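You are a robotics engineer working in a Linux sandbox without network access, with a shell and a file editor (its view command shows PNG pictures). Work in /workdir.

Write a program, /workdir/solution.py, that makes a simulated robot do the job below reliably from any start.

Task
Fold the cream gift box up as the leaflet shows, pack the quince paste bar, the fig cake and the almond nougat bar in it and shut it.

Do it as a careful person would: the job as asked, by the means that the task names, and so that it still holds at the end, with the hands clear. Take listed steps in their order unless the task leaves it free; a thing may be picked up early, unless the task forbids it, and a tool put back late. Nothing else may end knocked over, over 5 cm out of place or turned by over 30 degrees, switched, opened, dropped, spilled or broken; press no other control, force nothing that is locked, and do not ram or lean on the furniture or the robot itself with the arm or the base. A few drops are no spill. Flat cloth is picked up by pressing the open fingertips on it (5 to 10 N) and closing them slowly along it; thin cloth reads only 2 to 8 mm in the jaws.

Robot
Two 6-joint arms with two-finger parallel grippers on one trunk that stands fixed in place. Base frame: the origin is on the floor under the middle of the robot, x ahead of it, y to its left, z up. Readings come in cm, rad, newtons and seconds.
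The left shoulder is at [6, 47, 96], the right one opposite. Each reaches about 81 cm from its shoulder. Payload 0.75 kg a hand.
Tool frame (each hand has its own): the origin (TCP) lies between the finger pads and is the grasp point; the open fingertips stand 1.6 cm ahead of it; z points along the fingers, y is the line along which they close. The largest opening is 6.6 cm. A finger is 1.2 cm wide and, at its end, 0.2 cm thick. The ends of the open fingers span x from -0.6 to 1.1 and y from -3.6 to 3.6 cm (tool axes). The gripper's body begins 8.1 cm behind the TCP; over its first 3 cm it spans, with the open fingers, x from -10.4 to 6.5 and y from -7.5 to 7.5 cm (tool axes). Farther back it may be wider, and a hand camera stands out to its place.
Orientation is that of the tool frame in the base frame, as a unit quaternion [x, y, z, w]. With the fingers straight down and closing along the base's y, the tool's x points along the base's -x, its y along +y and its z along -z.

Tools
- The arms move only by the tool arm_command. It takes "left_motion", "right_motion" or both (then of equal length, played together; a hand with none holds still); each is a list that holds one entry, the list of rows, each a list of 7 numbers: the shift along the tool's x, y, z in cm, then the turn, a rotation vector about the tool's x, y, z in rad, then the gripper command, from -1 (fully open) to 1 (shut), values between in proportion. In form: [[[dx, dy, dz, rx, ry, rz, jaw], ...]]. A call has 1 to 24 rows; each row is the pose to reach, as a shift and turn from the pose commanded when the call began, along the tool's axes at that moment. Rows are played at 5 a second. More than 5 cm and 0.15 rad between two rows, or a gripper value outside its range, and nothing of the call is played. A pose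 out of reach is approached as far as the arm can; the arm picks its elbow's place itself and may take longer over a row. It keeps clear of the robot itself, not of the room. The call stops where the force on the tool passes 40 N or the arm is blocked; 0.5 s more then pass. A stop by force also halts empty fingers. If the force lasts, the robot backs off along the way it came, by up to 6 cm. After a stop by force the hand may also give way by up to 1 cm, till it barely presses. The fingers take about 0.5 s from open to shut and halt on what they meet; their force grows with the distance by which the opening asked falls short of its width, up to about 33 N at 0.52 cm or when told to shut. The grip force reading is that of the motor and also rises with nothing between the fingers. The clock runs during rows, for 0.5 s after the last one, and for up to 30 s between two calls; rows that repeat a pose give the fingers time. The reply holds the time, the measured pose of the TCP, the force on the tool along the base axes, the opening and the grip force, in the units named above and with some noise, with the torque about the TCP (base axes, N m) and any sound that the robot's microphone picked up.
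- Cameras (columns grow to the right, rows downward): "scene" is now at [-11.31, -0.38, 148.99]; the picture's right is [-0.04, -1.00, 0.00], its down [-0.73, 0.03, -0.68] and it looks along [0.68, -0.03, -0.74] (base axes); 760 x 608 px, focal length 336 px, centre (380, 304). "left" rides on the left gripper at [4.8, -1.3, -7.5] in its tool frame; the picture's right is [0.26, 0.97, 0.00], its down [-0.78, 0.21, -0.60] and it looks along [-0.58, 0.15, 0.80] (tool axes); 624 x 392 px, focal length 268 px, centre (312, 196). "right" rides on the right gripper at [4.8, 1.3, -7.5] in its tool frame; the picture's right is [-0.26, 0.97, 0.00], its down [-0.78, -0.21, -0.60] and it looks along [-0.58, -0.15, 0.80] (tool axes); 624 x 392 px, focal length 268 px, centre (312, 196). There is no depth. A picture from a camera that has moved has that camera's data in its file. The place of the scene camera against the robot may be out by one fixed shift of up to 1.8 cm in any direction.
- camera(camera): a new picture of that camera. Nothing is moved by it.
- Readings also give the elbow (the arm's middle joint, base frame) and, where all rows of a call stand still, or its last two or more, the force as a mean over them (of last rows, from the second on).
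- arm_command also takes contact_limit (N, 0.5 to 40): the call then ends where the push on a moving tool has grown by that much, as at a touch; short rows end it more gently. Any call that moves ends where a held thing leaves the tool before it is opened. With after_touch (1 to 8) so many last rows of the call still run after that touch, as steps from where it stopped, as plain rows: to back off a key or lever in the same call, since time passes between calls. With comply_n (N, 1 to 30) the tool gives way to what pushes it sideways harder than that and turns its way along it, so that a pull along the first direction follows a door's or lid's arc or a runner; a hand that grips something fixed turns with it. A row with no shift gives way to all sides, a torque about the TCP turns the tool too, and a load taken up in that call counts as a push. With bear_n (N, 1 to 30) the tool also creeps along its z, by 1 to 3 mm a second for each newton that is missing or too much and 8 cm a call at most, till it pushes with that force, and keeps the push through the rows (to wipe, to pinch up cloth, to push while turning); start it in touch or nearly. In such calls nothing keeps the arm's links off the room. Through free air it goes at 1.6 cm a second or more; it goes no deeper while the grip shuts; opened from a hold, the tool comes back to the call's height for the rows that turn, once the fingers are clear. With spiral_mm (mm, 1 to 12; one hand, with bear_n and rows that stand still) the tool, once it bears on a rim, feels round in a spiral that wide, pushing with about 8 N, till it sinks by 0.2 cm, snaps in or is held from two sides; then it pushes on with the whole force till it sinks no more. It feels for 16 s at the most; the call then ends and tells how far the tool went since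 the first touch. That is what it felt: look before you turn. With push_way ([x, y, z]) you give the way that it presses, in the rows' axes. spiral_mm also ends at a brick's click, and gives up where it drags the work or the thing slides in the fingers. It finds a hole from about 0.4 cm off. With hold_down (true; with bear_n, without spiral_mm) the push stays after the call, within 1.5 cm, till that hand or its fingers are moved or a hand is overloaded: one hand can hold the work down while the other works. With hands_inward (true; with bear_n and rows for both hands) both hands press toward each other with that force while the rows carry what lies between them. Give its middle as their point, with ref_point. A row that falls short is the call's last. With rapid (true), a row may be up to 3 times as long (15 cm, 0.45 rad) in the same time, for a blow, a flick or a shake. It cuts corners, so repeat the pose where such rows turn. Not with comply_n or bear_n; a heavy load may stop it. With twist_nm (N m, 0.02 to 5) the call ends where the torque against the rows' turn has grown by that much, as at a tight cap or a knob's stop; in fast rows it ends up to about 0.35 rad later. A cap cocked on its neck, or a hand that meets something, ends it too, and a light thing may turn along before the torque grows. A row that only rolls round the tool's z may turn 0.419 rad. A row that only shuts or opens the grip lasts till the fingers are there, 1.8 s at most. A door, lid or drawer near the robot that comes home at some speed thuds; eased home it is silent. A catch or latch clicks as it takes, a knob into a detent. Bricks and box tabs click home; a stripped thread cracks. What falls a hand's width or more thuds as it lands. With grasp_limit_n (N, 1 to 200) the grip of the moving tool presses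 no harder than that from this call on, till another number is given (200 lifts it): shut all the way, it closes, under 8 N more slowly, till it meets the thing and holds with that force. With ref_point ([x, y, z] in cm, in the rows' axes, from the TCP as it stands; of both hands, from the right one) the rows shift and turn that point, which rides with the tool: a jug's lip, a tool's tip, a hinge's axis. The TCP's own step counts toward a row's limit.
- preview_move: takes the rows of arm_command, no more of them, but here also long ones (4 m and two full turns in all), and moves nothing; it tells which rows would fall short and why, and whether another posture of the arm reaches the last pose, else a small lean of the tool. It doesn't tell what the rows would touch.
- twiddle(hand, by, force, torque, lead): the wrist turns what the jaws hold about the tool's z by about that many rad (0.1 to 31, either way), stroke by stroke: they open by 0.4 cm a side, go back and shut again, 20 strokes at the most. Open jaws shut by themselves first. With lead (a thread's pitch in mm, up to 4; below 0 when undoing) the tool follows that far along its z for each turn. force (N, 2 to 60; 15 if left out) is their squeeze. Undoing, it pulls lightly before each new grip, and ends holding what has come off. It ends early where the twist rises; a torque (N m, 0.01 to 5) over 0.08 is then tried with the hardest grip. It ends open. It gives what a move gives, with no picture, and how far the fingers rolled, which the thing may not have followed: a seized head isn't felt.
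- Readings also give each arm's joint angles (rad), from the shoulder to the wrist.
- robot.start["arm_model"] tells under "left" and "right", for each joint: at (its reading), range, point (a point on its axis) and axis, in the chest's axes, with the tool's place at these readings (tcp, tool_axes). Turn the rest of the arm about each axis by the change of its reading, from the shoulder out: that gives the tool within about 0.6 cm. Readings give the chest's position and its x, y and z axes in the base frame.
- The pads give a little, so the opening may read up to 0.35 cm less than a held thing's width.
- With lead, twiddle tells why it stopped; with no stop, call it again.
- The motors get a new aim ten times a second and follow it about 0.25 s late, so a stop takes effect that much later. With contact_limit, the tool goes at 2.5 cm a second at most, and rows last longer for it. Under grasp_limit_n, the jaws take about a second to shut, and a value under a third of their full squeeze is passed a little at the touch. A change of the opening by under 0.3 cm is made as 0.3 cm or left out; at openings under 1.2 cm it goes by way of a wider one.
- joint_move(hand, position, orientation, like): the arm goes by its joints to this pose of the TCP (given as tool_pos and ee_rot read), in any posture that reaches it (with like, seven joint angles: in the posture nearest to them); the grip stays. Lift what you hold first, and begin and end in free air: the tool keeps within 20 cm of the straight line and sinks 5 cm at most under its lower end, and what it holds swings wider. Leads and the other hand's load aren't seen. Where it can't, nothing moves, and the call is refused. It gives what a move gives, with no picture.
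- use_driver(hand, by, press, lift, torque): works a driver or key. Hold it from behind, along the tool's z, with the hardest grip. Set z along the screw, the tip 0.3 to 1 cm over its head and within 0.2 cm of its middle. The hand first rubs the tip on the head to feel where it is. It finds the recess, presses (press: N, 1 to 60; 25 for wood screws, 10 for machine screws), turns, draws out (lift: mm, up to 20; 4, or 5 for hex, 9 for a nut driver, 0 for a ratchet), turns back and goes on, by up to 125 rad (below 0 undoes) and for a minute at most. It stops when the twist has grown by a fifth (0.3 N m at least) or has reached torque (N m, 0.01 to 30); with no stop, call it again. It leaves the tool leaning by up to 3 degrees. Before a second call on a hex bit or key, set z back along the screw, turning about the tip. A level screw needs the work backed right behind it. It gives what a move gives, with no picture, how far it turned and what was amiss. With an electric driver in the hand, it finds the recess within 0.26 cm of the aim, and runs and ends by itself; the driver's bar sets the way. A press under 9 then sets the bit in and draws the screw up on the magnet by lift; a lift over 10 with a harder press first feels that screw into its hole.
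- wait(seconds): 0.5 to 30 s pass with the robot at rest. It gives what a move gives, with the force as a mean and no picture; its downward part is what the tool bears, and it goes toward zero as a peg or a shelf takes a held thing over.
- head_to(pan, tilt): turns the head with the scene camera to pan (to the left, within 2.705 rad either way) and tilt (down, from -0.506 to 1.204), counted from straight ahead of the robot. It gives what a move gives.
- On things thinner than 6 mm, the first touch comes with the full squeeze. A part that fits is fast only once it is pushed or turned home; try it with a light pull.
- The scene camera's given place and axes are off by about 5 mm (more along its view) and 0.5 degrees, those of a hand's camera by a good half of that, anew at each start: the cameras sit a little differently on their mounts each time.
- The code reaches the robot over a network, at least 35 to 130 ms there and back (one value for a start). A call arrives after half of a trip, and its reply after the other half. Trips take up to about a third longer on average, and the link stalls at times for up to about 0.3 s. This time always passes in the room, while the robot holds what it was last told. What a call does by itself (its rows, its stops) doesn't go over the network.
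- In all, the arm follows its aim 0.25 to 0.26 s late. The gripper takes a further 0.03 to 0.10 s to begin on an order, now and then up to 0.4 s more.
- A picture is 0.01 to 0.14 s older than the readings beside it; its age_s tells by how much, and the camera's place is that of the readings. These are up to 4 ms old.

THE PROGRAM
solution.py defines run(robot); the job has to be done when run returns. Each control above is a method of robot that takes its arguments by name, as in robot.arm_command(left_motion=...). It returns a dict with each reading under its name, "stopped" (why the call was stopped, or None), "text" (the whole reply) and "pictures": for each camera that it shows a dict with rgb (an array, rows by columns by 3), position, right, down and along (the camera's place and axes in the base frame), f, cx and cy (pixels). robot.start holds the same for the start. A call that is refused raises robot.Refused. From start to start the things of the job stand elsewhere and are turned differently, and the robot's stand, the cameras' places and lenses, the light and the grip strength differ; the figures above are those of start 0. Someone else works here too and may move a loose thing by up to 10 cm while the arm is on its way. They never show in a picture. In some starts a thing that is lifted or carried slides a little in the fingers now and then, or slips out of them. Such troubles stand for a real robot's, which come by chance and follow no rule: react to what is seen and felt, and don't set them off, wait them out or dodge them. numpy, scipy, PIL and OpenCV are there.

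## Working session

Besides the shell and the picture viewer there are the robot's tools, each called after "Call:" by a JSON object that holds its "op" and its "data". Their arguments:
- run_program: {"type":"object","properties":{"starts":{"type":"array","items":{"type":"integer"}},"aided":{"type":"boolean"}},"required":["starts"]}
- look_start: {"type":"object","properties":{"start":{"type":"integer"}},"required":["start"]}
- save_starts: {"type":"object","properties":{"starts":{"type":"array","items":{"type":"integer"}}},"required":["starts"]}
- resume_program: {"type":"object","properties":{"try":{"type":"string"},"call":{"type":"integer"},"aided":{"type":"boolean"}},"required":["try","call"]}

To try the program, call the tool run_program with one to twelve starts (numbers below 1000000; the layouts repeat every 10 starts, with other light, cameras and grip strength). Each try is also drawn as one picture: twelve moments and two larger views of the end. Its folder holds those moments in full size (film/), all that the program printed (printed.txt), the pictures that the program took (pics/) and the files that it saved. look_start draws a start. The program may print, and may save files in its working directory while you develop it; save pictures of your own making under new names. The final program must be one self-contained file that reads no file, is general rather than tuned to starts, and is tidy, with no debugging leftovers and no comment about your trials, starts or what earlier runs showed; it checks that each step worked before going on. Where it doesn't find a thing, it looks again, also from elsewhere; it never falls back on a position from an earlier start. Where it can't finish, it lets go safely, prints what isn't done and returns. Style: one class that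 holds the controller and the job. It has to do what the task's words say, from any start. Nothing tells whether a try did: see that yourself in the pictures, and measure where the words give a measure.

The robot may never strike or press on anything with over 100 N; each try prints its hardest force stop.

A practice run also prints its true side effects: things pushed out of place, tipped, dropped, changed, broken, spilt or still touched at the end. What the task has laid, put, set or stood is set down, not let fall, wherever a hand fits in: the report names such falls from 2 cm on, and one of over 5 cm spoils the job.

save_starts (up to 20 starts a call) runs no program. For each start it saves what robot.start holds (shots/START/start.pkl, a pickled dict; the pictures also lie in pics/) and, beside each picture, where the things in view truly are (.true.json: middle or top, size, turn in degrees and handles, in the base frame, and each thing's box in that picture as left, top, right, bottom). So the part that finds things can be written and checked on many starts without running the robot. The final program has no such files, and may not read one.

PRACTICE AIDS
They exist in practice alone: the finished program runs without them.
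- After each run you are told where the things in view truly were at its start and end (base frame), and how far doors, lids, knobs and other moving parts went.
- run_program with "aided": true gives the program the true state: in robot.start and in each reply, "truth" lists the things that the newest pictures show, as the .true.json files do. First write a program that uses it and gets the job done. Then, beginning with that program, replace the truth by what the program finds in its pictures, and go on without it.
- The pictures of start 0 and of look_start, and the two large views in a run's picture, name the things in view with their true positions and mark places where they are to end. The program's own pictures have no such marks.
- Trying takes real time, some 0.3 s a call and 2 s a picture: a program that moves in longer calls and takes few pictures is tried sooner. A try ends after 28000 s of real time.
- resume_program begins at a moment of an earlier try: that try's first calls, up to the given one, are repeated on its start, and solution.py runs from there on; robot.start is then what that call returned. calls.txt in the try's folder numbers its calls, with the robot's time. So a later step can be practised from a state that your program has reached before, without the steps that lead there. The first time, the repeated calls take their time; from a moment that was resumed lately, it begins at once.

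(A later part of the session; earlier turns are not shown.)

```bash
cd /workdir && cat src/b_core.py
```

```text
def to_table(view, pose, height, key, cell=0.5):
    """A layer of the view as a map of the plane at this height: rows along x, columns along y."""
    x, y = np.meshgrid(np.arange(*MAP_X, cell), np.arange(*MAP_Y, cell), indexing="ij")
    return sample(view[key], project(view, pose, np.stack([x, y, np.full_like(x, height)], -1)))


MAP_X, MAP_Y = (-10.0, 95.0), (-70.0, 70.0)
WORK_YAW = -90.0  # the lid points away from the robot
PRESS_POINTS = [np.array([side * u, v, CARD]) for side in (-1, 1) for u, v in (
    (19, 0), (13, 0), (12.7, -8.3), (12.7, 8.3), (11.3, 18), (6, 24.5), (7, -8.4), (7, 13), (7, 0))]
BLANK_MIDDLE = np.array([0.0, 6.0, 0.0])
HOLD_FORCE = 20.0


class BoxPacker:
    """Drives both arms and does the job."""

    def __init__(self, robot):
        self.robot = robot
        self.reading = robot.start
        self.offset = {hand: np.zeros(6) for hand in HANDS}  # true joint angles less the readings
        self.mount_error = {camera: np.zeros(6) for camera in (*HANDS, "scene")}
        self.white = {}
        self.goal, self.aim, self.way, self.push, self.jaw = {}, {}, {}, {}, {}
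        for hand in HANDS:
            self.resync(hand)
            self.jaw[hand] = self.width(hand)
        self.sightings, self.fingertips, self.stations = [], [], []
        self.origin, self.yaw, self.folds = np.zeros(3), 0.0, {}
        self.sounds = []

    # ------------------------------------------------------------------------------------ motion

    def joints(self, hand):
        return np.array(self.reading[f"{hand}_joint angles"])[[0, 1, 3, 4, 5, 6]]

    def width(self, hand):
        return self.reading[f"{hand}_gripper_width"]

    def where(self, hand):
        return forward(hand, self.joints(hand) + self.offset[hand])

    def resync(self, hand):
        """Takes the arm's measured posture as its commanded one, as the robot does after a stop."""
        self.goal[hand] = self.joints(hand) + self.offset[hand]
        self.aim[hand] = self.joints(hand) - JOINT_SAG
        self.way[hand], self.push[hand] = np.zeros(6), np.zeros(3)

    def rows(self, hand, waypoints, step):
        """Straight lines through the waypoints (tip, axes, jaw, push), cut into rows; None keeps a value."""
        last = [*forward(hand, self.goal[hand]), self.jaw[hand], self.push[hand]]
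        rows = []
        for waypoint in waypoints:
            tip, axes, jaw, push = [old if new is None else np.asarray(new, float)
                                    for old, new in itertools.zip_longest(last, waypoint)]
            turn = to_rotvec(last[1].T @ axes)
            count = int(np.ceil(max(1, np.linalg.norm(tip - last[0]) / step - 1e-6, np.linalg.norm(turn) / 0.11,
                                    np.linalg.norm(push - last[3]) / 5)))
            for part in np.arange(1, count + 1) / count:
                q = inverse(hand, last[0] + part * (tip - last[0]), last[1] @ from_rotvec(part * turn))
                rows.append((q, last[2] + part * (jaw - last[2]), last[3] + part * (push - last[3])))
            last = [tip, axes, jaw, push]
        return rows

    def joint_rows(self, hand, tip, axes, jaw):
        """Rows that blend the joint angles, for a flight whose straight line the wrist cannot follow."""
        start, end = self.goal[hand], inverse(hand, tip, axes)
        rows, last = [], forward(hand, start)
        for part in np.linspace(0, 1, 400)[1:]:
            q = start + (end - start) * part
            pose = forward(hand, q)
            if part == 1 or np.linalg.norm(pose[0] - last[0]) > 3.0 or np.linalg.norm(to_rotvec(last[1].T @ pose[1])) > 0.1:
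                rows.append((q, jaw, np.zeros(3)))
                last = pose
        return rows

    def play(self, paths, hold=0, settle=False, **options):
        """Plays rows on one arm or both, leading each joint by its friction; False after a stop."""
        length = max(map(len, paths.values())) + hold
        for first in range(0, length, 24):
            motions = {}
            for hand, path in paths.items():
                tip0, axes0 = forward(hand, self.aim[hand])
                motion = []
                for k in range(first, min(first + 24, length)):
                    q, jaw, push = path[min(k, len(path) - 1)]
                    self.way[hand] = np.clip(self.way[hand] + (q - self.goal[hand]) / 0.002, -1, 1)
                    self.aim[hand] = (q - self.offset[hand] - JOINT_SAG + JOINT_LAG * self.way[hand]
                                      + yielding(hand, q, push))
                    self.goal[hand], self.jaw[hand], self.push[hand] = q, float(jaw), push
                    tip, axes = forward(hand, self.aim[hand])
                    shift = axes0.T @ (tip - axes @ TIP - tip0) + TIP
                    motion.append(np.r_[shift, to_rotvec(axes0.T @ axes), np.clip(1 - 2 * jaw / OPEN, -1, 1)].tolist())
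                motions[f"{hand}_motion"] = [motion]
            self.reading = self.robot.arm_command(**motions, **options)
            if self.reading["stopped"] or "out of reach" in self.reading["text"]:
                for hand in paths:
                    self.resync(hand)
                return False
        if settle:
            for hand in paths:
                error = self.joints(hand) + self.offset[hand] - self.goal[hand]
                self.aim[hand] = self.aim[hand] + 0.7 * error * (abs(self.way[hand]) > 0.99)
        return True

    def move(self, hand, *waypoints, step=3.0, **options):
        return self.play({hand: self.rows(hand, waypoints, step)}, **options)

    def move_both(self, waypoints, step=3.0, **options):
        """Moves the hands together, so that they pass each of their waypoints at the same time."""
        return self.play({hand: self.rows(hand, points, step) for hand, points in waypoints.items()}, **options)

    def fly(self, targets):
        """Takes hands through free air to (tip, axes, jaw)."""
        paths = {}
        for hand, target in targets.items():
            try:
                paths[hand] = self.rows(hand, [target], 3.5)
                if abs(np.diff([self.goal[hand]] + [row[0] for row in paths[hand]], axis=0)).max() > 0.3:
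                    raise OutOfReach("the wrist would flip")
            except OutOfReach:
                paths[hand] = self.joint_rows(hand, *target[:3])
        if not self.play(paths, hold=1, settle=True):
            raise Failure("an arm was stopped on its way")

    def at(self, point):
        return self.origin + rz(self.yaw) @ point

    def pose(self, hand, point, axes, jaw=0.0, finger=(0, 0, 0), push=(0, 0, 0)):
        """A waypoint from values in the box frame, given as for the right hand and mirrored for the left.

        The point is midway between the fingertips, or on the one that lies more in the direction finger.
        """
        flip = rz(self.yaw) @ np.diag([HANDS[hand], 1.0, 1.0])
        tip = point - axes[:, 1] * np.sign(axes[:, 1] @ finger) * jaw / 2
        return self.origin + flip @ tip, flip @ axes @ np.diag([1.0, HANDS[hand], 1.0]), jaw, flip @ push

    def room_pose(self, hand, point, azimuth, elevation, roll=0.0):
        """The same from values in the base frame, with the height counted from the table."""
        flip = MIRROR if hand == "left" else np.eye(3)
        return flip @ point + self.origin[2] * UP, flip @ lean(azimuth, elevation, roll) @ flip

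    def park(self):
        self.fly({hand: (*self.room_pose(hand, (30, -34, 98 - self.origin[2]), -140, 85), OPEN) for hand in HANDS})

    # ------------------------------------------------------------------------------------ seeing

    def take(self, camera):
        """A new picture, white-balanced and split into the layers that the searches use."""
        picture = self.robot.camera(camera=camera)["pictures"][camera]
        rgb = gaussian_filter(picture["rgb"].astype(np.float32), (0.7, 0.7, 0))
        bright = (rgb[..., 0] > 150) & (rgb[..., 2] > 0.64 * rgb[..., 0])
        if camera not in self.white and bright.sum() > 3000:
            self.white[camera] = np.median(rgb[bright], 0)
        red, green, blue = np.moveaxis(rgb * 205 / self.white.get(camera, np.array([210, 200, 180])), -1, 0)
        axes = Rotation.from_matrix(np.column_stack([picture[key] for key in ("right", "down", "along")])).as_matrix()
        view = {"camera": camera, "f": picture["f"], "centre": np.array([picture["cx"], picture["cy"]]) - 0.5,
                "mount": (np.array(picture["position"]), axes), "q": None,
                "red": red, "green": green, "blue": blue,
                "card": np.float32((blue > 0.66 * red) & (red > 78) & (green > 0.8 * red)),
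                "wood": np.float32((blue < 0.6 * red) & (red > 40) & (green < 0.88 * red))}
        if camera in HANDS:
            view["q"] = self.joints(camera)
            tip, tool = forward(camera, view["q"])
            view["mount"] = (tool.T @ (view["mount"][0] - tip) + TIP, tool.T @ axes)
        return view

    @staticmethod
    def mounted(view, error):
        return view["mount"][0] + error[:3], view["mount"][1] @ from_rotvec(error[3:])

    def camera_pose(self, view, offset=None, mount_error=None):
        """Where the camera truly was, in the base frame."""
        camera = view["camera"]
        position, axes = self.mounted(view, (mount_error or self.mount_error)[camera])
        if camera not in HANDS:
            return position, axes
        tip, tool = forward(camera, view["q"] + (offset or self.offset)[camera])
        return tip + tool @ (position - TIP), tool @ axes

    @staticmethod
    def in_box_frame(pose, origin, yaw):
        return rz(-yaw) @ (pose[0] - origin), rz(-yaw) @ pose[1]

    def search_blank(self, view):
        """Looks for the flat blank's shape all over the table, and for the table's height by its size."""
        pose, best = self.camera_pose(view), (0.0, None, None)
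        heights = [self.origin[2]] if self.stations else np.arange(66.0, 84.0, 2.0)
        shapes = {}
        for yaw in range(-180, 180, 4):
            shape = np.zeros((65, 65), np.uint8)
            for panel in PANELS.values():
                cv2.fillConvexPoly(shape, np.int32(((panel[3] @ rz(yaw).T)[:, 1::-1] + 32) * 16), 1, shift=4)
            ring = cv2.dilate(shape, np.ones((7, 7), np.uint8)) - shape
            shapes[yaw] = np.float32(shape / shape.sum() - ring / ring.sum())
        for height in heights:
            signs = np.float32(to_table(view, pose, height, "card", 1.0) - to_table(view, pose, height, "wood", 1.0))
            for yaw, shape in shapes.items():
                _, score, _, (column, row) = cv2.minMaxLoc(cv2.matchTemplate(signs, shape, cv2.TM_CCORR))
                if score > best[0]:
                    best = (score, np.array([MAP_X[0] + row + 32, MAP_Y[0] + column + 32, height]), yaw)
        if best[0] < 0.85:
            return False
        _, self.origin, self.yaw = best
        return self.track([view], reaches=(6, 4, 3, 2), slack=2.0) > 60

    def track(self, views, free=(), reaches=(12, 8, 5, 3, 2), slack=1.0):
        """Refines the box's place and the folds named in free; returns how many edge points agree."""
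        cameras = [self.camera_pose(view) for view in views]

        def unpack(x):
            return (self.origin + [x[0], x[1], 0], self.yaw + x[2],
                    {**self.folds, **{name: self.folds.get(name, 0.0) + d for name, d in zip(free, x[3:])}})

        def state(x):
            origin, yaw, folds = unpack(x)
            return [self.in_box_frame(camera, origin, yaw) for camera in cameras], folds

        x, _, fitting = align(views, state, np.r_[slack, slack, 3 * slack, [6.0] * len(free)], reaches)
        self.origin, self.yaw, self.folds = unpack(x)
        return fitting

    def sight(self, view):
        """Notes where the camera stood against the flat blank, and where it saw the fingertips."""
        position, axes = self.in_box_frame(self.camera_pose(view), self.origin, self.yaw)
        own = view["camera"] in HANDS

        def state(x):
            return [(position + x[:3], from_rotvec(x[3:]) @ axes)], {}

        spread = [1.0] * 3 + [0.06] * 3 if own else [3.0] * 3 + [0.04] * 3
        x, covariance, fitting = align([view], state, np.array(spread),
                                       (35, 25, 15, 8, 5, 3, 2) if own else (6, 4, 3, 2))
        note = {key: view[key] for key in ("camera", "q", "mount", "f", "centre")}
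        if fitting > 45:
            noise = np.diag(np.square([0.05] * 3 + [0.002] * 3)) if own else 0.0
            self.sightings.append({**note, "pose": state(x)[0][0], "station": len(self.stations) - 1,
                                   "weight": np.linalg.inv(np.linalg.cholesky(covariance + noise))})
        if own and self.width(view["camera"]) > OPEN - 0.1:
            for outline in FINGER_OUTLINES * [1, HANDS[view["camera"]], 1]:
                pixels = project(view, view["mount"], outline)
                self.fingertips.append({**note, "point": outline[1:3].mean(0), "pixel": find_finger(view, pixels)
                                        + project(view, view["mount"], outline[1:3].mean(0))})

    def calibrate(self):
        """Fits joint offsets, camera mounts, table height and the blank's places to all the sightings."""
        spread = np.r_[[0.04] * 12, ([0.25] * 3 + [0.005] * 3) * 2, [1.2] * 3 + [0.009] * 3]

        def unpack(x):
            return (dict(zip(HANDS, x[:12].reshape(2, 6))), dict(zip(self.mount_error, x[12:30].reshape(3, 6))),
                    x[30], x[31:].reshape(-1, 3))

        def errors(x):
            offset, mount_error, height, stations = unpack(x)
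            rows = [x[:30] / spread]
            for note in self.sightings:
                bx, by, yaw = stations[note["station"]]
                position, axes = self.in_box_frame(self.camera_pose(note, offset, mount_error), [bx, by, height], yaw)
                rows.append(note["weight"] @ np.r_[position - note["pose"][0], to_rotvec(axes @ note["pose"][1].T)])
            for note in self.fingertips:
                mount = self.mounted(note, mount_error[note["camera"]])
                rows.append((project(note, mount, note["point"]) - note["pixel"]) / 1.5)
            return np.concatenate(rows)

        start = np.r_[np.ravel(list(self.offset.values())), np.ravel(list(self.mount_error.values())),
                      self.origin[2], np.ravel(self.stations)]
        fit = least_squares(errors, start, loss="soft_l1", f_scale=2.0, x_scale="jac", max_nfev=30)
        offset, self.mount_error, height, stations = unpack(fit.x)
        for hand in HANDS:
            self.goal[hand] = self.goal[hand] + offset[hand] - self.offset[hand]
        self.offset, self.stations = offset, list(stations)
        self.origin, self.yaw = np.array([*stations[-1][:2], height]), stations[-1][2]
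        return fit

    def find_blank(self):
        """Finds the flat blank in the scene camera, moving the arms out of the way if need be."""
        for attempt in range(3):
            view = self.take("scene")
            if self.search_blank(view):
                return view
            self.fly({hand: (*self.room_pose(hand, (26, -44, 99 + 3 * attempt - self.origin[2]), -170, 85), OPEN) for hand in HANDS})
        raise Failure("the flat box is not to be seen")

    def survey(self, poses):
        """Takes pictures of the blank from these poses of both hands and calibrates the robot with them."""
        for _ in range(3):
            view = self.find_blank()
            origin, yaw, count = self.origin, self.yaw, len(self.sightings)
            self.stations.append(np.array([*origin[:2], yaw]))
            self.sight(view)
            for pose in poses:
                self.fly({hand: (*self.room_pose(hand, *pose), OPEN) for hand in HANDS})
                for hand in HANDS:
                    self.sight(self.take(hand))
            self.park()
            self.find_blank()
            if np.linalg.norm(self.origin - origin) < 0.3 and abs(wrap(self.yaw - yaw)) < 1.0:
                return self.calibrate()
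            del self.sightings[count:], self.stations[-1]
        raise Failure("the box does not lie still")

    def map_table(self, view):
        """Notes the part of the table that is seen to be there, and where the things at its back begin."""
        pose = self.camera_pose(view)
        wood = np.uint8(to_table(view, pose, self.origin[2], "wood", 1.0) > 0.5)
        _, labels, stats, _ = cv2.connectedComponentsWithStats(cv2.morphologyEx(wood, cv2.MORPH_OPEN, np.ones((3, 3))))
        rows, columns = np.nonzero(labels == 1 + np.argmax(stats[1:, cv2.CC_STAT_AREA]))
        self.table = cv2.convexHull(np.float32(np.c_[rows + MAP_X[0], columns + MAP_Y[0]]))
        blank = silhouette(view, self.in_box_frame(pose, self.origin, self.yaw), self.folds)
        view["other"] = view["card"] * (1 - cv2.dilate(blank, np.ones((7, 7), np.uint8)))
        x = np.arange(*MAP_X, 0.5)
        middle = abs(np.arange(*MAP_Y, 0.5)) < 25
        blocked = (to_table(view, pose, self.origin[2], "other")[:, middle] > 0.5).sum(1) > 16
        self.far = x[np.argmax((blocked & (x > 50)) | (x > 80))]

    # ------------------------------------------------------------------------- moving the blank

    def blank_path(self, middle, turn, count):
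        """The blank's origin and yaw while its middle goes straight to this place and it turns so far."""
        start = self.at(BLANK_MIDDLE)
        return [(start + part * (middle - start) - rz(self.yaw + part * turn) @ BLANK_MIDDLE, self.yaw + part * turn)
                for part in np.linspace(0, 1, count)]

    def plan_drag(self, middle, turn):
        """The two points, as far apart as can be, by which the hands can take the blank along that path."""
        path = self.blank_path(middle, turn, 4)
        farthest = [(origin + RIM[::4, 0] @ rz(yaw).T)[:, 0].max() for origin, yaw in path]
        if max(farthest) > max(self.far - 1.0, farthest[0] + 0.1):
            return None
        tracks = {hand: [] for hand in HANDS}
        for hand, point in itertools.product(HANDS, PRESS_POINTS):
            track = np.array([origin + rz(yaw) @ point for origin, yaw in path])
            try:
                for tip in track:
                    inverse(hand, tip, self.drag_axes(hand))
            except OutOfReach:
                continue
            if all(tip[0] > 28 and cv2.pointPolygonTest(self.table, tuple(map(float, tip[:2])), True) > 1 for tip in track):
                tracks[hand].append((point, track))
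        pairs = [(np.linalg.norm(a - b), {"left": a, "right": b})
                 for (a, left), (b, right) in itertools.product(tracks["left"], tracks["right"])
                 if (left - right)[:, 1].min() > 9]
        apart, points = max(pairs, key=lambda pair: pair[0], default=(0, None))
        return points if apart > 22 or abs(turn) < 15 else None

    def drag_axes(self, hand):
        return self.room_pose(hand, (0, 0, 0), -112, 58)[1]

    def drag(self, points, middle, turn):
        """Presses two fingertips on the blank and slides it over the table."""
        path = self.blank_path(middle, turn, 9)
        tracks = {hand: np.array([origin + rz(yaw) @ point for origin, yaw in path]) + 0.3 * UP
                  for hand, point in points.items()}
        self.fly({hand: (track[0] + 7 * UP, self.drag_axes(hand), 0.0) for hand, track in tracks.items()})
        self.move_both({hand: [(track[0] + 1.5 * UP,)] for hand, track in tracks.items()}, step=1.5, settle=True)
        self.move_both({hand: [(track[0],), (None, None, None, -10 * UP)] for hand, track in tracks.items()}, step=0.5)
        pace = max(np.linalg.norm(np.diff(track, axis=0), axis=1).max() for track in tracks.values())
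        paths = {}
        for hand, track in tracks.items():
            fine = np.array([np.interp(np.linspace(0, 8, int(8 * pace) + 4), range(9), c) for c in track.T]).T
            paths[hand] = [(b, None, None, 5 * (b - a) / (np.linalg.norm(b - a) + 0.05) - 10 * UP)
                           for a, b in zip(fine, fine[1:])]
        self.play({hand: [(inverse(hand, tip, self.drag_axes(hand)), 0.0, push) for tip, _, _, push in path]
                   for hand, path in paths.items()}, hold=1)
        self.move_both({hand: [(self.where(hand)[0], None, None, np.zeros(3)), (self.where(hand)[0] + 7 * UP,)]
                        for hand in HANDS}, step=2.0)
        self.origin, self.yaw = path[-1]

    def place_blank(self):
        """Slides and turns the flat blank to where both arms can work on it, with its lid away from the robot."""
        for _ in range(12):
            self.map_table(self.find_blank())
            goal = np.array([min(self.far - 22.5, 44.0), 0.0, self.origin[2]])
            pivot = np.array([min(self.far - 26.5, 43.0), 0.0, self.origin[2]])
            needed = wrap(WORK_YAW - self.yaw)
            if abs(needed) < 4 and np.linalg.norm(self.at(BLANK_MIDDLE) - goal) < 1.6:
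                return
            for limit in (60, 48, 36, 24, 12, 0):
                turn = np.clip(needed, -limit, limit)
                middle = goal if turn == needed else pivot
                points = self.plan_drag(middle, turn)
                if points:
                    self.drag(points, middle, turn)
                    self.park()
                    break
        raise Failure("the flat box could not be brought into place")

    def prepare(self):
        self.robot.head_to(pan=0.0, tilt=0.95)
        self.park()
        self.survey([((36, -14, 20), -130, 85, 0), ((42, -15, 16), -100, 62, 35), ((33, -13, 17), -130, 60, 80)])
        self.place_blank()
        self.survey([((38, -17, 9), -90, 35, 90), ((48, -14, 11), -90, 45, 90), ((36, -11, 11), -110, 65, 0),
                     ((38, -12, 13), -150, 55, 60)])
```

```bash
cd /workdir && cat src/c_fold.py src/z_dev.py dev/s7.py dev/mk.py dev/logs.sh
```

```text
    # ----------------------------------------------------------------------------------- folding

    def look(self, *cameras, free=()):
        return self.track([self.take(camera) for camera in ("scene", *cameras)], free, reaches=(8, 5, 3, 2))

    def tip_in_box(self, hand):
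        return rz(-self.yaw) @ (forward(hand, self.goal[hand])[0] - self.origin) * [HANDS[hand], 1, 1]

    def withdraw(self, hand, *steps):
        """Takes the hand away by these steps in the box frame, without turning it."""
        tip = forward(hand, self.goal[hand])[0]
        ways = np.cumsum([(0, 0, 0), *steps], 0) * [HANDS[hand], 1, 1] @ rz(self.yaw).T
        self.move(hand, *[(tip + way, None, None, np.zeros(3)) for way in ways], step=2.5)

    def arrive(self, targets):
        """Takes hands to these waypoints; one that has to turn far does so out at the side of the box."""
        aside = {}
        for hand, (tip, axes, jaw, _) in targets.items():
            if abs(inverse(hand, tip, axes) - self.goal[hand])[3:].max() > 0.7:
                aside[hand] = (self.pose(hand, np.array([22.0, -3, 14]), np.eye(3))[0], axes, jaw)
        if aside:
            self.move_both({hand: [(target[0],)] for hand, target in aside.items()}, step=4.0)
            self.fly(aside)
        self.fly(targets)

    def hold_down(self, hand, u, v, axes, jaw=0.0, above=8.0):
        """Presses the fingertips on a flat part of the box."""
        def at(z, force=0.0):
            return self.pose(hand, np.array([u, v, CARD + 0.5 * abs(axes[2, 0]) + z]), axes, jaw, push=-force * UP)
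        self.arrive({hand: at(above)})
        self.move(hand, at(1.0), step=2.0, settle=True)
        self.move(hand, at(0), at(0, HOLD_FORCE), step=0.5)

    def work(self, hand, waypoints, step):
        """Moves one hand while the other holds the box down and braces it against the push."""
        holder, rows = OTHER[hand], self.rows(hand, waypoints, step)
        brace = [(self.goal[holder], self.jaw[holder], -HOLD_FORCE * UP - 0.7 * push * [1, 1, 0]) for _, _, push in rows]
        if not self.play({hand: rows, holder: brace}):
            raise Failure(f"the {hand} hand was stopped")

    def prise(self, hand, edge, outward, axes, radius, angle, force):
        """Lifts a flap off the table by the friction of one fingertip, pressed hard against its edge."""
        way = rz(outward) @ [1, 0, 0]

        def at(out, up, push=(0, 0, 0)):
            point = np.array([*edge, 0.2 * np.hypot(*axes[:2, 2])]) + out * way + up * UP
            return self.pose(hand, point, axes, OPEN, way, push)

        def arc(a, push):
            return at(radius * (cosd(a) - 1), radius * sind(a), -push * (cosd(a) * way + sind(a) * UP))

        self.arrive({hand: at(0.6, 4)})
        self.look(hand)
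        self.move(hand, at(0.55, 0.8), step=1.5, settle=True)
        self.work(hand, [at(0.5, 0), at(0.5, 0, -4 * UP), at(0, 0, -4 * UP)]
                  + [at(0, 0, -4 * UP - force * part * way) for part in (0.2, 0.4, 0.6, 0.8, 1)], 0.25)
        self.work(hand, [at(0, 0, -2 * UP - force * way)] + [arc(a, force) for a in np.linspace(0, angle, 5)], 0.3)
        self.work(hand, [arc(angle, 0), at(1.5, radius * sind(angle))], 1.0)

    def raise_wall(self, wall, angle):
        """Prises up the wall's right ear, slips a finger under it to the wall's end and lifts the wall."""
        side = PANELS[wall][2][1]
        axes = lean(5 * side - 15, 30, 90)

        def at(u, fold, push=0.0):
            gap = 0.55 * sind(min(fold, 115))
            point = np.array([u, side * (HALF_DEPTH + 4.0 * cosd(fold) + gap * sind(fold)), 0.15 + 4.0 * sind(fold) - gap * cosd(fold)])
            return self.pose("right", point, axes, OPEN, -UP, (-push, 0, 0))

        self.hold_down("left", 1, 3.5 * side + 0.5, lean(5, 52))
        self.prise("right", (15.5, side * 7.9), 0, lean(0, 78, 90), 5.5, 30, 16)
        self.note("prised", f"right {wall} ear", cams=["right"])
        self.withdraw("left", (0, 0, 1.5))
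        self.hold_down("left", 1, 0.5 - side, lean(5 - 5 * side, 52), above=1.5)
        self.arrive({"right": self.pose("right", np.array([17.0, side * 9.7, 3]), axes, OPEN, -UP)})
        self.look("right", free=[f"right {wall} ear"])
        self.move("right", at(16.5, 12), settle=True)
        self.work("right", [at(16.2, 0), at(10.5, 0), at(10.3, 0, 5)], 0.5)
        self.note("funnel", wall, f"right {wall} ear", cams=["right"])
        self.work("right", [at(10.2, 8, 5), at(9.2, 12), at(8.2, 20)], 0.3)
        self.note("under", wall, f"right {wall} ear", cams=["right"])
        self.work("right", [at(7.8, fold) for fold in np.arange(angle, 25, -10)[::-1]], 0.8)
        self.note("pushed", wall, f"right {wall} ear", cams=["right"])
        rest = 0.563 * (min(angle + 8, 140) - 12)
        self.work("right", [at(7.8, fold) for fold in np.arange(angle, rest - 25, -15)] + [at(17, rest - 25)], 2.0)
        self.folds[wall] = rest
        self.note("rest", wall, f"right {wall} ear")

    def fold_back(self):
        hinge = np.array([0, HALF_DEPTH, CARD / 2])
        self.raise_wall("back", 60)
        self.withdraw("left", (0, 0, 8))
        self.hold_down("left", 17.5, 0, lean(0, 45), OPEN)

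        def rod(angle, u=10.5):
            return self.pose("right", hinge + rx(angle) @ [u, 12.5, -0.7], lean(-5, 20))
        self.arrive({"right": rod(22, 17)})
        self.work("right", [rod(22)] + [rod(angle) for angle in range(35, 146, 10)], 1.5)
        self.note("pushed", "back", "lid", "right wing")
        self.work("right", [rod(angle) for angle in range(130, 59, -10)] + [rod(60, 17)], 2.5)
        self.folds["back"] = 72.0
        self.note("back done", "back", "lid", "right wing")

    def fold_ears(self, hand):
        for wall, side in (("back", 1), ("front", -1)):
            def at(angle, reach=3.9):
                turn, shift = panel_frames({**self.folds, f"right {wall} ear": angle})[f"right {wall} ear"]
                return self.pose(hand, turn @ [9.98 + reach, side * 8.3, -0.15] + shift, lean(-10 * side, 32, 25 - 10 * side))
            self.arrive({hand: at(-25, 8.5)})
            self.look(hand, free=[wall])
            self.work(hand, [at(-25, 4.6)] + [at(angle) for angle in range(-10, 146, 15)], 1.0)
            self.note("pushed", wall, f"{hand} {wall} ear")
            self.work(hand, [at(angle) for angle in (120, 95, 70)] + [at(50, 9)], 2.0)
            self.folds[f"{hand} {wall} ear"] = 72.0
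            self.note("ear done", wall, f"{hand} {wall} ear")


import pickle, base64, time, traceback
np.set_printoptions(precision=2,suppress=True,linewidth=200)
class Counter:
    def __init__(s,r,n): s.r=r; s.n=n; s.start=r.start; s.Refused=r.Refused; s.T={}; s.seen=[]; s.fresh=set(); s.f=open('log.txt','w'); s.note(r.start)
    def note(s,r):
        if r.get('truth') and r.get('pictures'):
            s.seen=[]
            for t in r['truth']:
                n=t['name'].replace('cream gift box ','').replace('cream gift box','box').replace(' wall','').replace('lid wing','wing').replace(' flap',''); s.T[n]=t; s.seen.append(n); s.fresh.add(n)
    def __getattr__(s,k):
        def f(**kw):
            s.n+=1; r=getattr(s.r,k)(**kw)
            if k!='camera': s.fresh=set()
            s.note(r)
            extra=[l for l in r.get('text','').split('\n') if l.strip() and not l.startswith(('stops so','t:','left_','right_','chest','head','left joints','right joints','truth'))]
            if k!='camera' and (extra or r.get('stopped')): print(f'   #{s.n} TEXT',str(extra)[:300],file=s.f); s.f.flush()
            return r
        return f
class Dev(BoxPacker):
    def log(s,*a): print(f"#{s.robot.n} {s.reading['t']:.0f}s",*a,file=s.robot.f); s.robot.f.flush()
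    def mark(s,name):
        st={k:v for k,v in s.__dict__.items() if k not in('robot','reading','dry') and not callable(v)}
        pickle.dump((s.robot.n,st),open(f'state_{name}.pkl','wb')); s.log('MARK',name)
    def truth(s,tag='',cam='scene',take=True):
        if take: s.take(cam)
        T=s.robot.T
        if 'box' in T:
            b=T['box']; s.log('TRUE',tag,b['centre'],b['yaw'],b['tilt'],{n:round(T[n]['now']) for n in s.robot.seen if 'now' in T[n] and abs(T[n]['now'])>1.5})
    def note(s,tag,*names,cams=('scene',)):
        for c in cams: s.robot.camera(camera=c)
        T=s.robot.T; b=T.get('box',{})
        for c in HANDS:
            if any(n not in s.robot.fresh for n in names): s.robot.camera(camera=c)
        s.log('  ',tag,{n:round(T[n]['now']) if n in s.robot.fresh else None for n in names},'box',b.get('centre'),b.get('yaw'),'tilt',b.get('tilt'),'F',np.round(rz(-s.yaw)@s.reading['left_contact_force']),np.round(rz(-s.yaw)@s.reading['right_contact_force']))
    def look(s,*c,free=()):
        n=super().look(*c,free=free); T=s.robot.T; b=T.get('box')
        if b and b['centre']!=0: s.log('   look',n,'err',s.origin[:2]-b['centre'][:2],round(s.yaw-b['yaw'],1),{k:(round(s.folds[k]),round(T[k]['now']) if k in s.robot.fresh else None) for k in free})
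        return n
    VERB=False; DATA=[]
    def play(s,paths,**k):
        ok=super().play(paths,**k)
        for h in paths: s.DATA.append((h,s.aim[h].copy(),s.joints(h),s.reading[h+'_contact_force'],s.reading.get(h+'_torque'),s.push[h]))
        pickle.dump(s.DATA,open('data.pkl','wb')); return ok
    def work(s,h,*a,**k):
        super().work(h,*a,**k)
        if s.VERB:
            t,R=s.where(h); g,G=forward(h,s.goal[h]); B=rz(-s.yaw)
            s.log('      w goal',B@(g-s.origin),'err',B@(t-g),'rot',np.round(B@np.degrees(to_rotvec(R@G.T)),1),'push',np.round(B@s.push[h]),'F',np.round(B@s.reading[h+'_contact_force']),'dq',np.round(np.degrees(s.joints(h)+s.offset[h]-s.goal[h]),1))
    def tipbox(s,h): return rz(-s.yaw)@(s.where(h)[0]-s.origin)
    def calibrate(s):
        t=time.process_time(); fit=super().calibrate()
        s.log('CAL n',{c:sum(x['camera']==c for x in s.sightings) for c in s.mount_error},'chi %.2f max %.1f'%(np.sqrt(np.mean(fit.fun[30:]**2)),abs(fit.fun).max()),'box',s.origin,round(s.yaw,1),'cpu %.1f'%(time.process_time()-t))
        for h in HANDS: s.log('   ',h,np.degrees(s.offset[h]),s.mount_error[h][:3])
        s.truth('cal',take=False)
    def drag(s,points,middle,turn):
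        s.log('DRAG from',s.origin[:2],round(s.yaw),'turn %.0f'%turn,'to',middle[:2],{h:p[:2].tolist() for h,p in points.items()},'far',s.far); super().drag(points,middle,turn)
def run(robot):
    n,st=pickle.loads(base64.b64decode(STATE)) if STATE else (0,{})
    b=Dev(Counter(robot,n)); b.__dict__.update(st)
    try: script(b)
    except Exception: b.log(traceback.format_exc()[-1500:]); print('FAILED',traceback.format_exc()[-200:])
def script(b):
    b.VERB=True
    b.raise_wall('front',145); b.mark('front'); b.VERB=False
    b.withdraw('left',(0,0,8)); b.fold_back(); b.mark('back')
    b.fold_ears('right'); b.withdraw('left',(0,0,8)); b.hold_down('right',17.5,0,lean(0,45),OPEN); b.fold_ears('left'); b.mark('ears')
# usage: mk.py script.py [run state]
import sys,glob,base64,pickle
parts=sorted(glob.glob('/workdir/src/[a-z]_*.py')); st=''
if len(sys.argv)>2:
    d=glob.glob('/workdir/runs/'+sys.argv[2]+'*')[0]; raw=open(f'{d}/state_{sys.argv[3]}.pkl','rb').read(); st=base64.b64encode(raw).decode(); print(d.split('/')[-1],'call',pickle.loads(raw)[0])
src=''.join(open(p).read() for p in parts)+f'\nSTATE={st!r}\n'+open(sys.argv[1]).read()
compile(src,'solution.py','exec'); open('/workdir/solution.py','w').write(src)
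# usage: logs.sh [prefix] [grep pattern]
p=${1:-$(ls /workdir/runs | tail -1 | cut -c1-3)}; [ "$p" = "-" ] && p=$(ls /workdir/runs | tail -1 | cut -c1-3)
for d in /workdir/runs/${p}_*; do echo "== $(basename $d)"; grep -E "${2:-.}" $d/log.txt | cut -c1-260; done
```

```bash
cd /workdir && cat dev/dry.py dev/hand.py dev/sc.py dev/s8.py && python3 dev/mk.py dev/s7.py 016 ready
```

```text
# dry run: perfect kinematic robot, no vision
import sys,json,os,pickle
os.makedirs('/tmp/dry',exist_ok=True); src=open('/workdir/solution.py').read(); os.chdir('/tmp/dry'); exec(src)
class Fake:
    class Refused(Exception): pass
    def __init__(s,st):
        s.q={h:st['aim'][h]+JOINT_SAG for h in HANDS}; s.cmd={h:forward(h,st['aim'][h]) for h in HANDS}; s.w=dict(st['jaw']); s.t=0; s.start=s.read()
        s.pics=pickle.load(open('/workdir/shots/7/start.pkl','rb'))['pictures']
    def read(s):
        r=dict(t=s.t,stopped=None,text='')
        for h in HANDS: r[h+'_joint angles']=list(np.insert(s.q[h],2,0)); r[h+'_gripper_width']=s.w[h]; r[h+'_contact_force']=[0,0,0]
        return r
    def arm_command(s,left_motion=None,right_motion=None,**kw):
        for h,m in (('left',left_motion),('right',right_motion)):
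            if not m: continue
            rows=np.array([[0]*7]+m[0],float); n=len(m[0])
            d=np.linalg.norm(np.diff(rows[:,:3],axis=0),axis=1).max(); a=max((Rotation.from_rotvec(x[3:6]).inv()*Rotation.from_rotvec(y[3:6])).magnitude() for x,y in zip(rows,rows[1:]))
            if d>5 or a>0.15: print('ROW TOO LONG',h,round(d,1),round(a,3),[f.name+str(f.lineno) for f in traceback.extract_stack()[-6:-2]])
            t,A=s.cmd[h]; B=A@from_rotvec(rows[-1,3:6]); s.cmd[h]=(t-A@TIP+A@rows[-1,:3]+B@TIP,B); s.w[h]=(1-rows[-1,6])*3.3; s.q[h]=BOX[0].goal[h]-BOX[0].offset[h]
        s.t+=n*0.2+0.6; return s.read()
    def wait(s,seconds): return s.read()
    def camera(s,camera): return {'pictures':s.pics}
n,st=pickle.loads(base64.b64decode(STATE)); b=Dev(Counter(Fake(st),n)); b.__dict__.update(st); BOX=[b]; b.dry=True
b.track=lambda *a,**k:999; b.take=lambda c:None; b.robot.T['box']=dict(centre=0,yaw=0,tilt=0)
exec(open('/workdir/dev/hand.py').read()); FR=[]; play0=b.play; SHOW=eval(sys.argv[1]) if len(sys.argv)>1 else []
def play(paths,**k):
    n=max(map(len,paths.values())); worst={}; st=[f for f in traceback.extract_stack() if f.name not in('play','move','move_both','fly','work','<module>','script')]
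    for i in sorted(set(list(range(1,n,2))+[n-1])):
        hands={h:(*forward(h,paths[h][min(i,len(paths[h])-1)][0]),paths[h][min(i,len(paths[h])-1)][1]) if h in paths else (*forward(h,b.goal[h]),b.jaw[h]) for h in HANDS}
        for key,v in tight(clearances(hands,b.origin,b.yaw,b.folds,b.far)).items():
            if key[0][2]=='f' and key[1][:2]!='R.' and (key[0][0]=='L' and 'left' not in paths or key[0][0]=='R' and 'right' not in paths or key[1] in('table','floor') and v>-0.15 or len(paths)==2 and np.linalg.norm(paths['left' if key[0][0]=='L' else 'right'][0][2])>12): continue
            if v<worst.get(key,(9,))[0]: worst[key]=(v,i)
    r=play0(paths,**k)
    if b.robot.n in SHOW: FR.append(draw(hands,b.origin,b.yaw,b.folds,str(b.robot.n)))
    if worst: print('#%d'%b.robot.n,'/'.join(f.name for f in st[-2:]),n,' '.join(f'{a}|{c}:{v}@{i}' for (a,c),(v,i) in list(worst.items())[:6]))
    return r
if os.environ.get('CHECK','1')=='1': b.play=play
try: script(b)
finally:
    if FR: cv2.imwrite('/workdir/v/b.png',np.vstack(FR))
print('dry ok, calls',b.robot.n-n,'time',round(b.reading['t']))
# shape of a hand in its tool frame (convex parts), clearances and drawings; needs a_head names in globals
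import numpy as np, itertools, functools
from scipy.spatial import ConvexHull
def boxpts(x,y,z): return np.array(list(itertools.product(x,y,z)),float)
@functools.lru_cache(None)
def parts(jaw,side=1):
    out={}
    for s in (-1,1):
        out['f%s'%('+' if s>0 else '-')]=np.concatenate([boxpts((-0.16,0.88),(s*jaw/2,s*(jaw/2+0.2)),(1.6,)),boxpts((-2.0,2.3),(s*jaw/2,s*(jaw/2+2.2)),(-4.6,)),boxpts((-1.8,2.0),(s*jaw/2,s*(jaw/2+2.8)),(-8.1,))])
    out['rail']=boxpts((-2.8,2.5),(-7.5,7.5),(-8.1,-10.5))
    out['cam']=np.concatenate([boxpts((4.0,6.5),(side*0.2,side*2.4),(-7.2,-9)),boxpts((2,),(0,side*1.5),(-9,-10.5))])
    out['d405']=np.concatenate([boxpts((-10.4,-6),(-2.3,2.3),(-9.5,-14)),boxpts((-2.5,),(-2,2),(-9.5,-12))])
    out['body']=boxpts((-2.8,2.5),(-3.5,3.5),(-10.5,-22))
    res={}
    for n,P in out.items():
        H=ConvexHull(P); E=set()
        for s in H.simplices: E|={tuple(sorted(p)) for p in itertools.combinations(s,2)}
        S=np.concatenate([np.linspace(P[a],P[b],max(2,int(np.linalg.norm(P[a]-P[b])/0.8))) for a,b in E])
        res[n]=(P,np.unique(H.equations.round(6),axis=0),S)
    return res
def panel_grid(outline):
    lo,hi=outline.min(0),outline.max(0); g=np.array([(u,v,0.15) for u in np.arange(lo[0],hi[0],0.5) for v in np.arange(lo[1],hi[1],0.5)])
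    c=np.float32(outline[:,:2]); g=g[[cv2.pointPolygonTest(c,(float(p[0]),float(p[1])),False)>0 for p in g]]
    return np.concatenate([g.reshape(-1,3),outline]+[np.linspace(a,b,int(np.linalg.norm(a-b)/0.3)+2) for a,b in zip(outline,np.roll(outline,1,0))])
GRID={n:panel_grid(p[3]) for n,p in PANELS.items()}
def sdist(eq,pts): return (pts@eq[:,:3].T+eq[:,3]).max(1).min()
def clearances(hands,origin,yaw,folds,far=66):
    out={}; fr=panel_frames(folds); W={n:origin+(g@fr[n][0].T+fr[n][1])@rz(yaw).T for n,g in GRID.items()}
    world={}
    for h,(tip,R,jaw) in hands.items():
        ps=parts(round(float(jaw),1),HANDS[h]); loc={n:(w-tip)@R+TIP for n,w in W.items()}
        for n,(P,eq,S) in ps.items():
            S=tip+(S-TIP)@R.T; world[h,n]=S; k=h[0].upper()+'.'+n
            out[k,'table']=S[:,2].min()-origin[2]
            out[k,'platform']=np.maximum(S[:,0]-19.5,S[:,2]-83).min(); out[k,'leaflet']=(far+0.25*(S[:,2]-origin[2])-S[:,0]).min()
            for m,l in loc.items(): out[k,m]=sdist(eq,l)-0.15
    if len(hands)==2:
        for a,b_ in (('left','right'),('right','left')):
            tip,R,jaw=hands[a]
            for n,(P,eq,S) in parts(round(float(jaw),1),HANDS[a]).items():
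                for m in parts(6.6):
                    key=('L.'+n,'R.'+m) if a=='left' else ('L.'+m,'R.'+n)
                    out[key]=min(out.get(key,99),sdist(eq,(world[b_,m]-tip)@R+TIP))
    return out
def tight(c,limit=0.8): return {k:round(float(v),1) for k,v in sorted(c.items(),key=lambda x:x[1]) if v<(limit if k[1][:2]!='R.' else limit+1)}
def draw(hands,origin,yaw,folds,label='',S=7):
    ims=[]; fr=panel_frames(folds)
    for ax,c in (((0,1),(0,4)),((0,2),(0,15)),((1,2),(2,15))):
        im=np.full((40*S,56*S if ax[0]==0 else 44*S,3),255,np.uint8); px=lambda P:np.int32(np.c_[(P[:,ax[0]]-c[0])*S+im.shape[1]/2,-(P[:,ax[1]]-c[1])*S+im.shape[0]/2])
        for n,p in PANELS.items(): cv2.polylines(im,[px(p[3]@fr[n][0].T+fr[n][1])],True,(0,140,0),1,cv2.LINE_AA)
        for h,(tip,R,jaw) in hands.items():
            for n,(P,_,_) in parts(round(float(jaw),1),HANDS[h]).items(): cv2.polylines(im,[cv2.convexHull(px((tip+(P-TIP)@R.T-origin)@rz(yaw)))],True,(200,0,0) if h=='left' else (0,0,220),1,cv2.LINE_AA)
        cv2.rectangle(im,(0,0),(im.shape[1]-1,im.shape[0]-1),(0,0,0)); ims.append(im)
    cv2.putText(ims[0],label,(4,14),0,0.5,(0,0,0)); return np.hstack(ims)
import sys,glob; sys.path.insert(0,'/workdir/dev')
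from mont import mont
d=sorted(glob.glob('/workdir/runs/*'))[-1] if len(sys.argv)<2 or sys.argv[1]=='-' else glob.glob('/workdir/runs/'+sys.argv[1]+'*')[0]
f=sorted(glob.glob(d+'/pics/*.png'),key=lambda x:int(x.split('/')[-1].split('_')[0]))
sl=eval('f['+(sys.argv[2] if len(sys.argv)>2 else '-9:')+']')
mont('/workdir/v/b.png',sl,3,0.7,crop=(255,165,505,322) if len(sys.argv)<4 else eval(sys.argv[3]))
def script(b):
    b.VERB=True
    b.hold_down("left", 2, 2, lean(25, 45, 90))
    for u,el,H in ((-2.5,80,20),(4,75,20),(4,70,26)):
        b.log(u,el,H); b.prise("right", (u, -11.05), -90, lean(-90, el, -90), 5.3, 42, H); b.note('rest','front',cams=['right'])
        if b.robot.T.get('front',{}).get('now',0)>5: break
016_start7 call 47
```

View /workdir/start0/pics/000_scene.png

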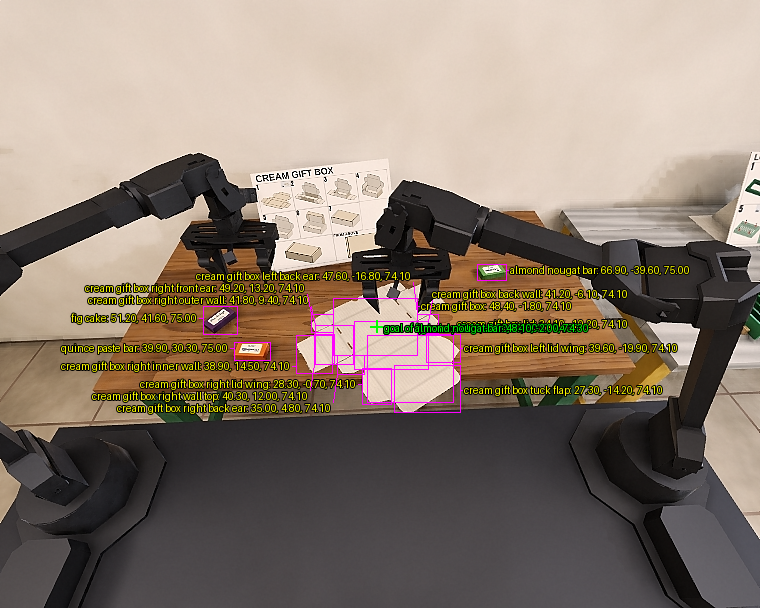

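Call:
{"op": "resume_program", "data": {"try": "016_start7", "call": 47, "aided": true}}

```text
start 7: the program ran to its end; ended at 205 s after 71 calls; force stops 0; side effects: gift left inner is still touched; picture: runs/025_start7/film.png
truly, at the start (base frame, cm): cream gift box middle [37.3, -10.1, 74.1], turned -60.0 degrees; quince paste bar middle [36.7, 33.9, 75.0], turned -105.0 degrees; cream gift box inside top [37.6, -9.9, 74.3], turned -60.0 degrees; fig cake middle [46.9, 31.6, 75.0], turned 27.0 degrees; almond nougat bar middle [30.0, -37.5, 75.0], turned -171.0 degrees; cream gift box left inner wall middle [27.8, 6.3, 74.1], turned to 0.0 degrees (shut 90.0, open 0.0); cream gift box left wall top middle [29.3, 3.8, 74.1], turned to 0.0 degrees (shut 90.0, open 0.0); cream gift box left back ear middle [38.2, 4.9, 74.1], turned to 0.0 degrees (shut 90.0, open 0.0); cream gift box front wall middle [30.1, -14.3, 74.1], turned to 0.0 degrees (shut 90.0, open 0.0); cream gift box left outer wall middle [30.8, 1.2, 74.1], turned to -0.0 degrees (shut 90.0, open 0.0); cream gift box right front ear middle [36.4, -25.0, 74.1], turned to -0.0 degrees (shut 90.0, open 0.0); cream gift box left lid wing middle [46.2, 8.0, 74.1], turned to 0.0 degrees (shut 90.0, open 0.0); cream gift box right outer wall middle [43.8, -21.3, 74.1], turned to -0.0 degrees (shut 90.0, open 0.0); cream gift box left front ear middle [23.9, -3.4, 74.1], turned to -0.0 degrees (shut 90.0, open 0.0); cream gift box right wall top middle [45.3, -23.9, 74.1], turned to 0.0 degrees (shut 90.0, open 0.0); cream gift box back wall middle [44.6, -5.8, 74.1], turned to -0.0 degrees (shut 90.0, open 0.0)
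truly, at the end (base frame, cm): cream gift box middle [41.0, -0.2, 74.2], turned -81.0 degrees; quince paste bar middle [36.7, 33.9, 75.0], turned -105.0 degrees; cream gift box inside top [41.4, -0.1, 74.3], turned -81.0 degrees; fig cake middle [46.9, 31.6, 75.0], turned 27.0 degrees; almond nougat bar middle [30.0, -37.5, 75.0], turned -171.0 degrees; cream gift box left inner wall middle [38.2, 18.5, 74.1], turned to 0.1 degrees (shut 90.0, open 0.0); cream gift box left wall top middle [38.6, 15.6, 74.1], turned to -0.1 degrees (shut 90.0, open 0.0); cream gift box right back ear middle [51.0, -11.2, 74.8], turned to 15.6 degrees (shut 90.0, open 0.0); cream gift box left outer wall middle [39.0, 12.6, 74.1], turned to -0.0 degrees (shut 90.0, open 0.0); cream gift box left front ear middle [31.8, 11.1, 76.1], turned to 0.0 degrees (shut 90.0, open 0.0); cream gift box right wall top middle [43.4, -16.0, 74.2], turned to 0.0 degrees (shut 90.0, open 0.0); cream gift box right inner wall middle [43.8, -18.9, 74.2], turned to 0.0 degrees (shut 90.0, open 0.0); cream gift box right outer wall middle [43.0, -13.1, 74.2], turned to 0.3 degrees (shut 90.0, open 0.0); cream gift box right lid wing middle [59.3, -8.7, 74.2], turned to 0.1 degrees (shut 90.0, open 0.0); cream gift box left back ear middle [47.3, 13.4, 74.2], turned to 0.1 degrees (shut 90.0, open 0.0); cream gift box right front ear middle [36.0, -13.6, 76.4], turned to 12.3 degrees (shut 90.0, open 0.0)
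truly, parts that move: cream gift box left inner wall turns from 90 (shut) to 0 (open) degrees: 0 at the start, 0 to 0.1 on the way, 0.1 at the end; cream gift box left wall top turns from 90 (shut) to 0 (open) degrees: 0 at the start, -0.1 to 0 on the way, -0.1 at the end; cream gift box left back ear turns from 90 (shut) to 0 (open) degrees: 0 at the start, 0 to 0.1 on the way, 0.1 at the end; cream gift box front wall turns from 90 (shut) to 0 (open) degrees: 0 at the start, 0 to 99 on the way, 49.6 at the end; cream gift box left outer wall turns from 90 (shut) to 0 (open) degrees: -0 at the start, -0 to 0.5 on the way, -0 at the end; cream gift box right front ear turns from 90 (shut) to 0 (open) degrees: -0 at the start, -0 to 30.1 on the way, 12.3 at the end; cream gift box left lid wing turns from 90 (shut) to 0 (open) degrees: 0 at the start, 0 to 0 on the way, -0 at the end; cream gift box right outer wall turns from 90 (shut) to 0 (open) degrees: -0 at the start, -0 to 0.3 on the way, 0.3 at the end
FAILED aise OutOfReach(f"a joint of the {hand} arm is at its limit: {np.round([shoulder, twist, pitch, roll], 2)}")
<run_path>.OutOfReach: a joint of the right arm is at its limit: [ 1.18  1.35  1.25 -2.06]
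```

```bash
cd /workdir && sh dev/logs.sh; ls runs/025_start7/pics
```

```text
== 025_start7
#57 115s    look 387 err [-0.25 -0.34] -0.4 {}
#59 120s       w goal [12.27 -7.9   0.73] err [-0.07  0.23 -0.05] rot [-0.8  0.8 -2.4] push [-16.  -0.  -4.] F [15. -3.  9.] dq [-0.6  0.2 -0.1  1.8 -0.2  0.5]
#60 123s       w goal [11.54 -7.9   3.48] err [-0.01  0.22 -0.14] rot [-0.9  1.3 -2.6] push [-14.   0.  -8.] F [11. -1. -2.] dq [-0.8  0.2  0.3  2.5 -0.8 -0.2]
#61 125s       w goal [13.77 -7.9   3.48] err [-0.02 -0.07 -0.04] rot [-0.2 -0.1 -0.2] push [0. 0. 0.] F [-7.  5. -5.] dq [ 0.1  0.1 -0.1  0.   0.2  0.3]
#62 125s    prised {'right front ear': 10} box [39.3, -0.5, 74.1] -86.0 tilt 0 F [ 1.  1. 23.] [-7.  5. -5.]
#71 136s    look 413 err [-0.23 -0.33] 0.0 {'right front ear': (5, 10)}
#73 141s       w goal [ 8.75 -9.19  3.01] err [ 0.16  0.26 -0.02] rot [ 0.2 -0.   0. ] push [-5. -0.  0.] F [ 7. -3.  2.] dq [-0.6  0.1 -0.2 -0.6  0.  -0.1]
#74 141s    funnel {'front': 4, 'right front ear': 27} box [39.3, -0.6, 74.1] -86.0 tilt 0 F [-6. -3. 24.] [ 7. -3.  2.]
#75 144s       w goal [ 6.65 -9.01  4.2 ] err [ 1.4   0.39 -1.18] rot [-1.2 -1.7 -1.3] push [0. 0. 0.] F [ 10.  -2. -14.] dq [-1.7  0.9  0.7 -0.4 -0.6 -0.1]
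#76 144s    under {'front': 10, 'right front ear': 24} box [39.3, -0.5, 74.1] -86.0 tilt 0 F [-8. -5. 26.] [ 10.  -2. -14.]
#77 147s       w goal [ 6.25 -2.19  5.71] err [-0.78 -1.56 -0.31] rot [-1.2 -0.4  1.7] push [0. 0. 0.] F [  4. -12.   7.] dq [ 1.7 -0.1  0.5 -0.7 -0.2  1.2]
#78 147s    pushed {'front': 99, 'right front ear': 12} box [40.7, 0.1, 74.1] -83.0 tilt 0 F [-3.  1. 22.] [  4. -12.   7.]
#79 150s       w goal [15.45 -8.21  5.66] err [-0.15 -0.03  0.12] rot [0.1 0.3 0.2] push [0. 0. 0.] F [-2.  4. -8.] dq [ 0.2 -0.1 -0.1 -0.   0.2  0.1]
#80 150s    rest {'front': 50, 'right front ear': 12} box [40.7, 0.1, 74.1] -83.0 tilt 0 F [-5. -0. 25.] [-2.  4. -8.]
#80 150s MARK front
#89 162s    look 252 err [-1.15 -0.43] -0.6 {}
#94 172s    prised {'right back ear': 7} box [40.7, -0.1, 74.1] -82.0 tilt 0 F [-4. -4. 22.] [-7. 12. -4.]
#103 184s    look 262 err [-1.1  -0.43] -0.3 {'right back ear': (8, 7)}
#106 188s    funnel {'back': 0, 'right back ear': 27} box [40.7, -0.2, 74.1] -82.0 tilt 0 F [-8. -4. 24.] [ 7. -9.  3.]
#108 191s    under {'back': 3, 'right back ear': 31} box [40.8, -0.1, 74.1] -82.0 tilt 0 F [-6. -4. 27.] [ 6. -2. -8.]
#110 193s    pushed {'back': 12, 'right back ear': 35} box [40.5, -0.4, 74.1] -84.0 tilt 0 F [-8. -5. 27.] [ -1.  25. -22.]
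#112 195s    rest {'back': 0, 'right back ear': 16} box [40.9, -0.1, 74.1] -81.0 tilt 0 F [-6. -5. 24.] [-2.  9. -8.]
#118 205s Traceback (most recent call last):
  File "solution.py", line 879, in run
    try: script(b)
         ~~~~~~^^^
  File "solution.py", line 886, in script
    b.withdraw('left',(0,0,8)); b.fold_back(); b.mark('back')
                                ~~~~~~~~~~~^^
  File "solution.py", line 799, in fold_back
    self.arrive({"right": rod(22, 17)})
    ~~~~~~~~~~~^^^^^^^^^^^^^^^^^^^^^^^^
  File "solution.py", line 721, in arrive
    if abs(inverse(hand, tip, axes) - self.goal[hand])[3:].max() > 0.7:
           ~~~~~~~^^^^^^^^^^^^^^^^^
  File "solution.py", line 112, in inverse
    raise OutOfReach(f"a joint of the {hand} arm is at its limit: {np.round([shoulder, twist, pitch, roll], 2)}")
<run_path>.OutOfReach: a joint of the right arm is at its limit: [ 1.18  1.35  1.25 -2.06]
065_scene.json
065_scene.png
076_scene.json
076_scene.png
077_right.json
077_right.png
083_right.json
083_right.png
092_scene.json
092_scene.png
093_right.json
093_right.png
096_right.json
096_right.png
099_right.json
099_right.png
101_right.json
101_right.png
103_scene.json
103_scene.png
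112_scene.json
112_scene.png
113_right.json
113_right.png
119_right.json
119_right.png
128_scene.json
128_scene.png
129_right.json
129_right.png
132_right.json
132_right.png
134_right.json
134_right.png
136_right.json
136_right.png
139_scene.json
139_scene.png
```

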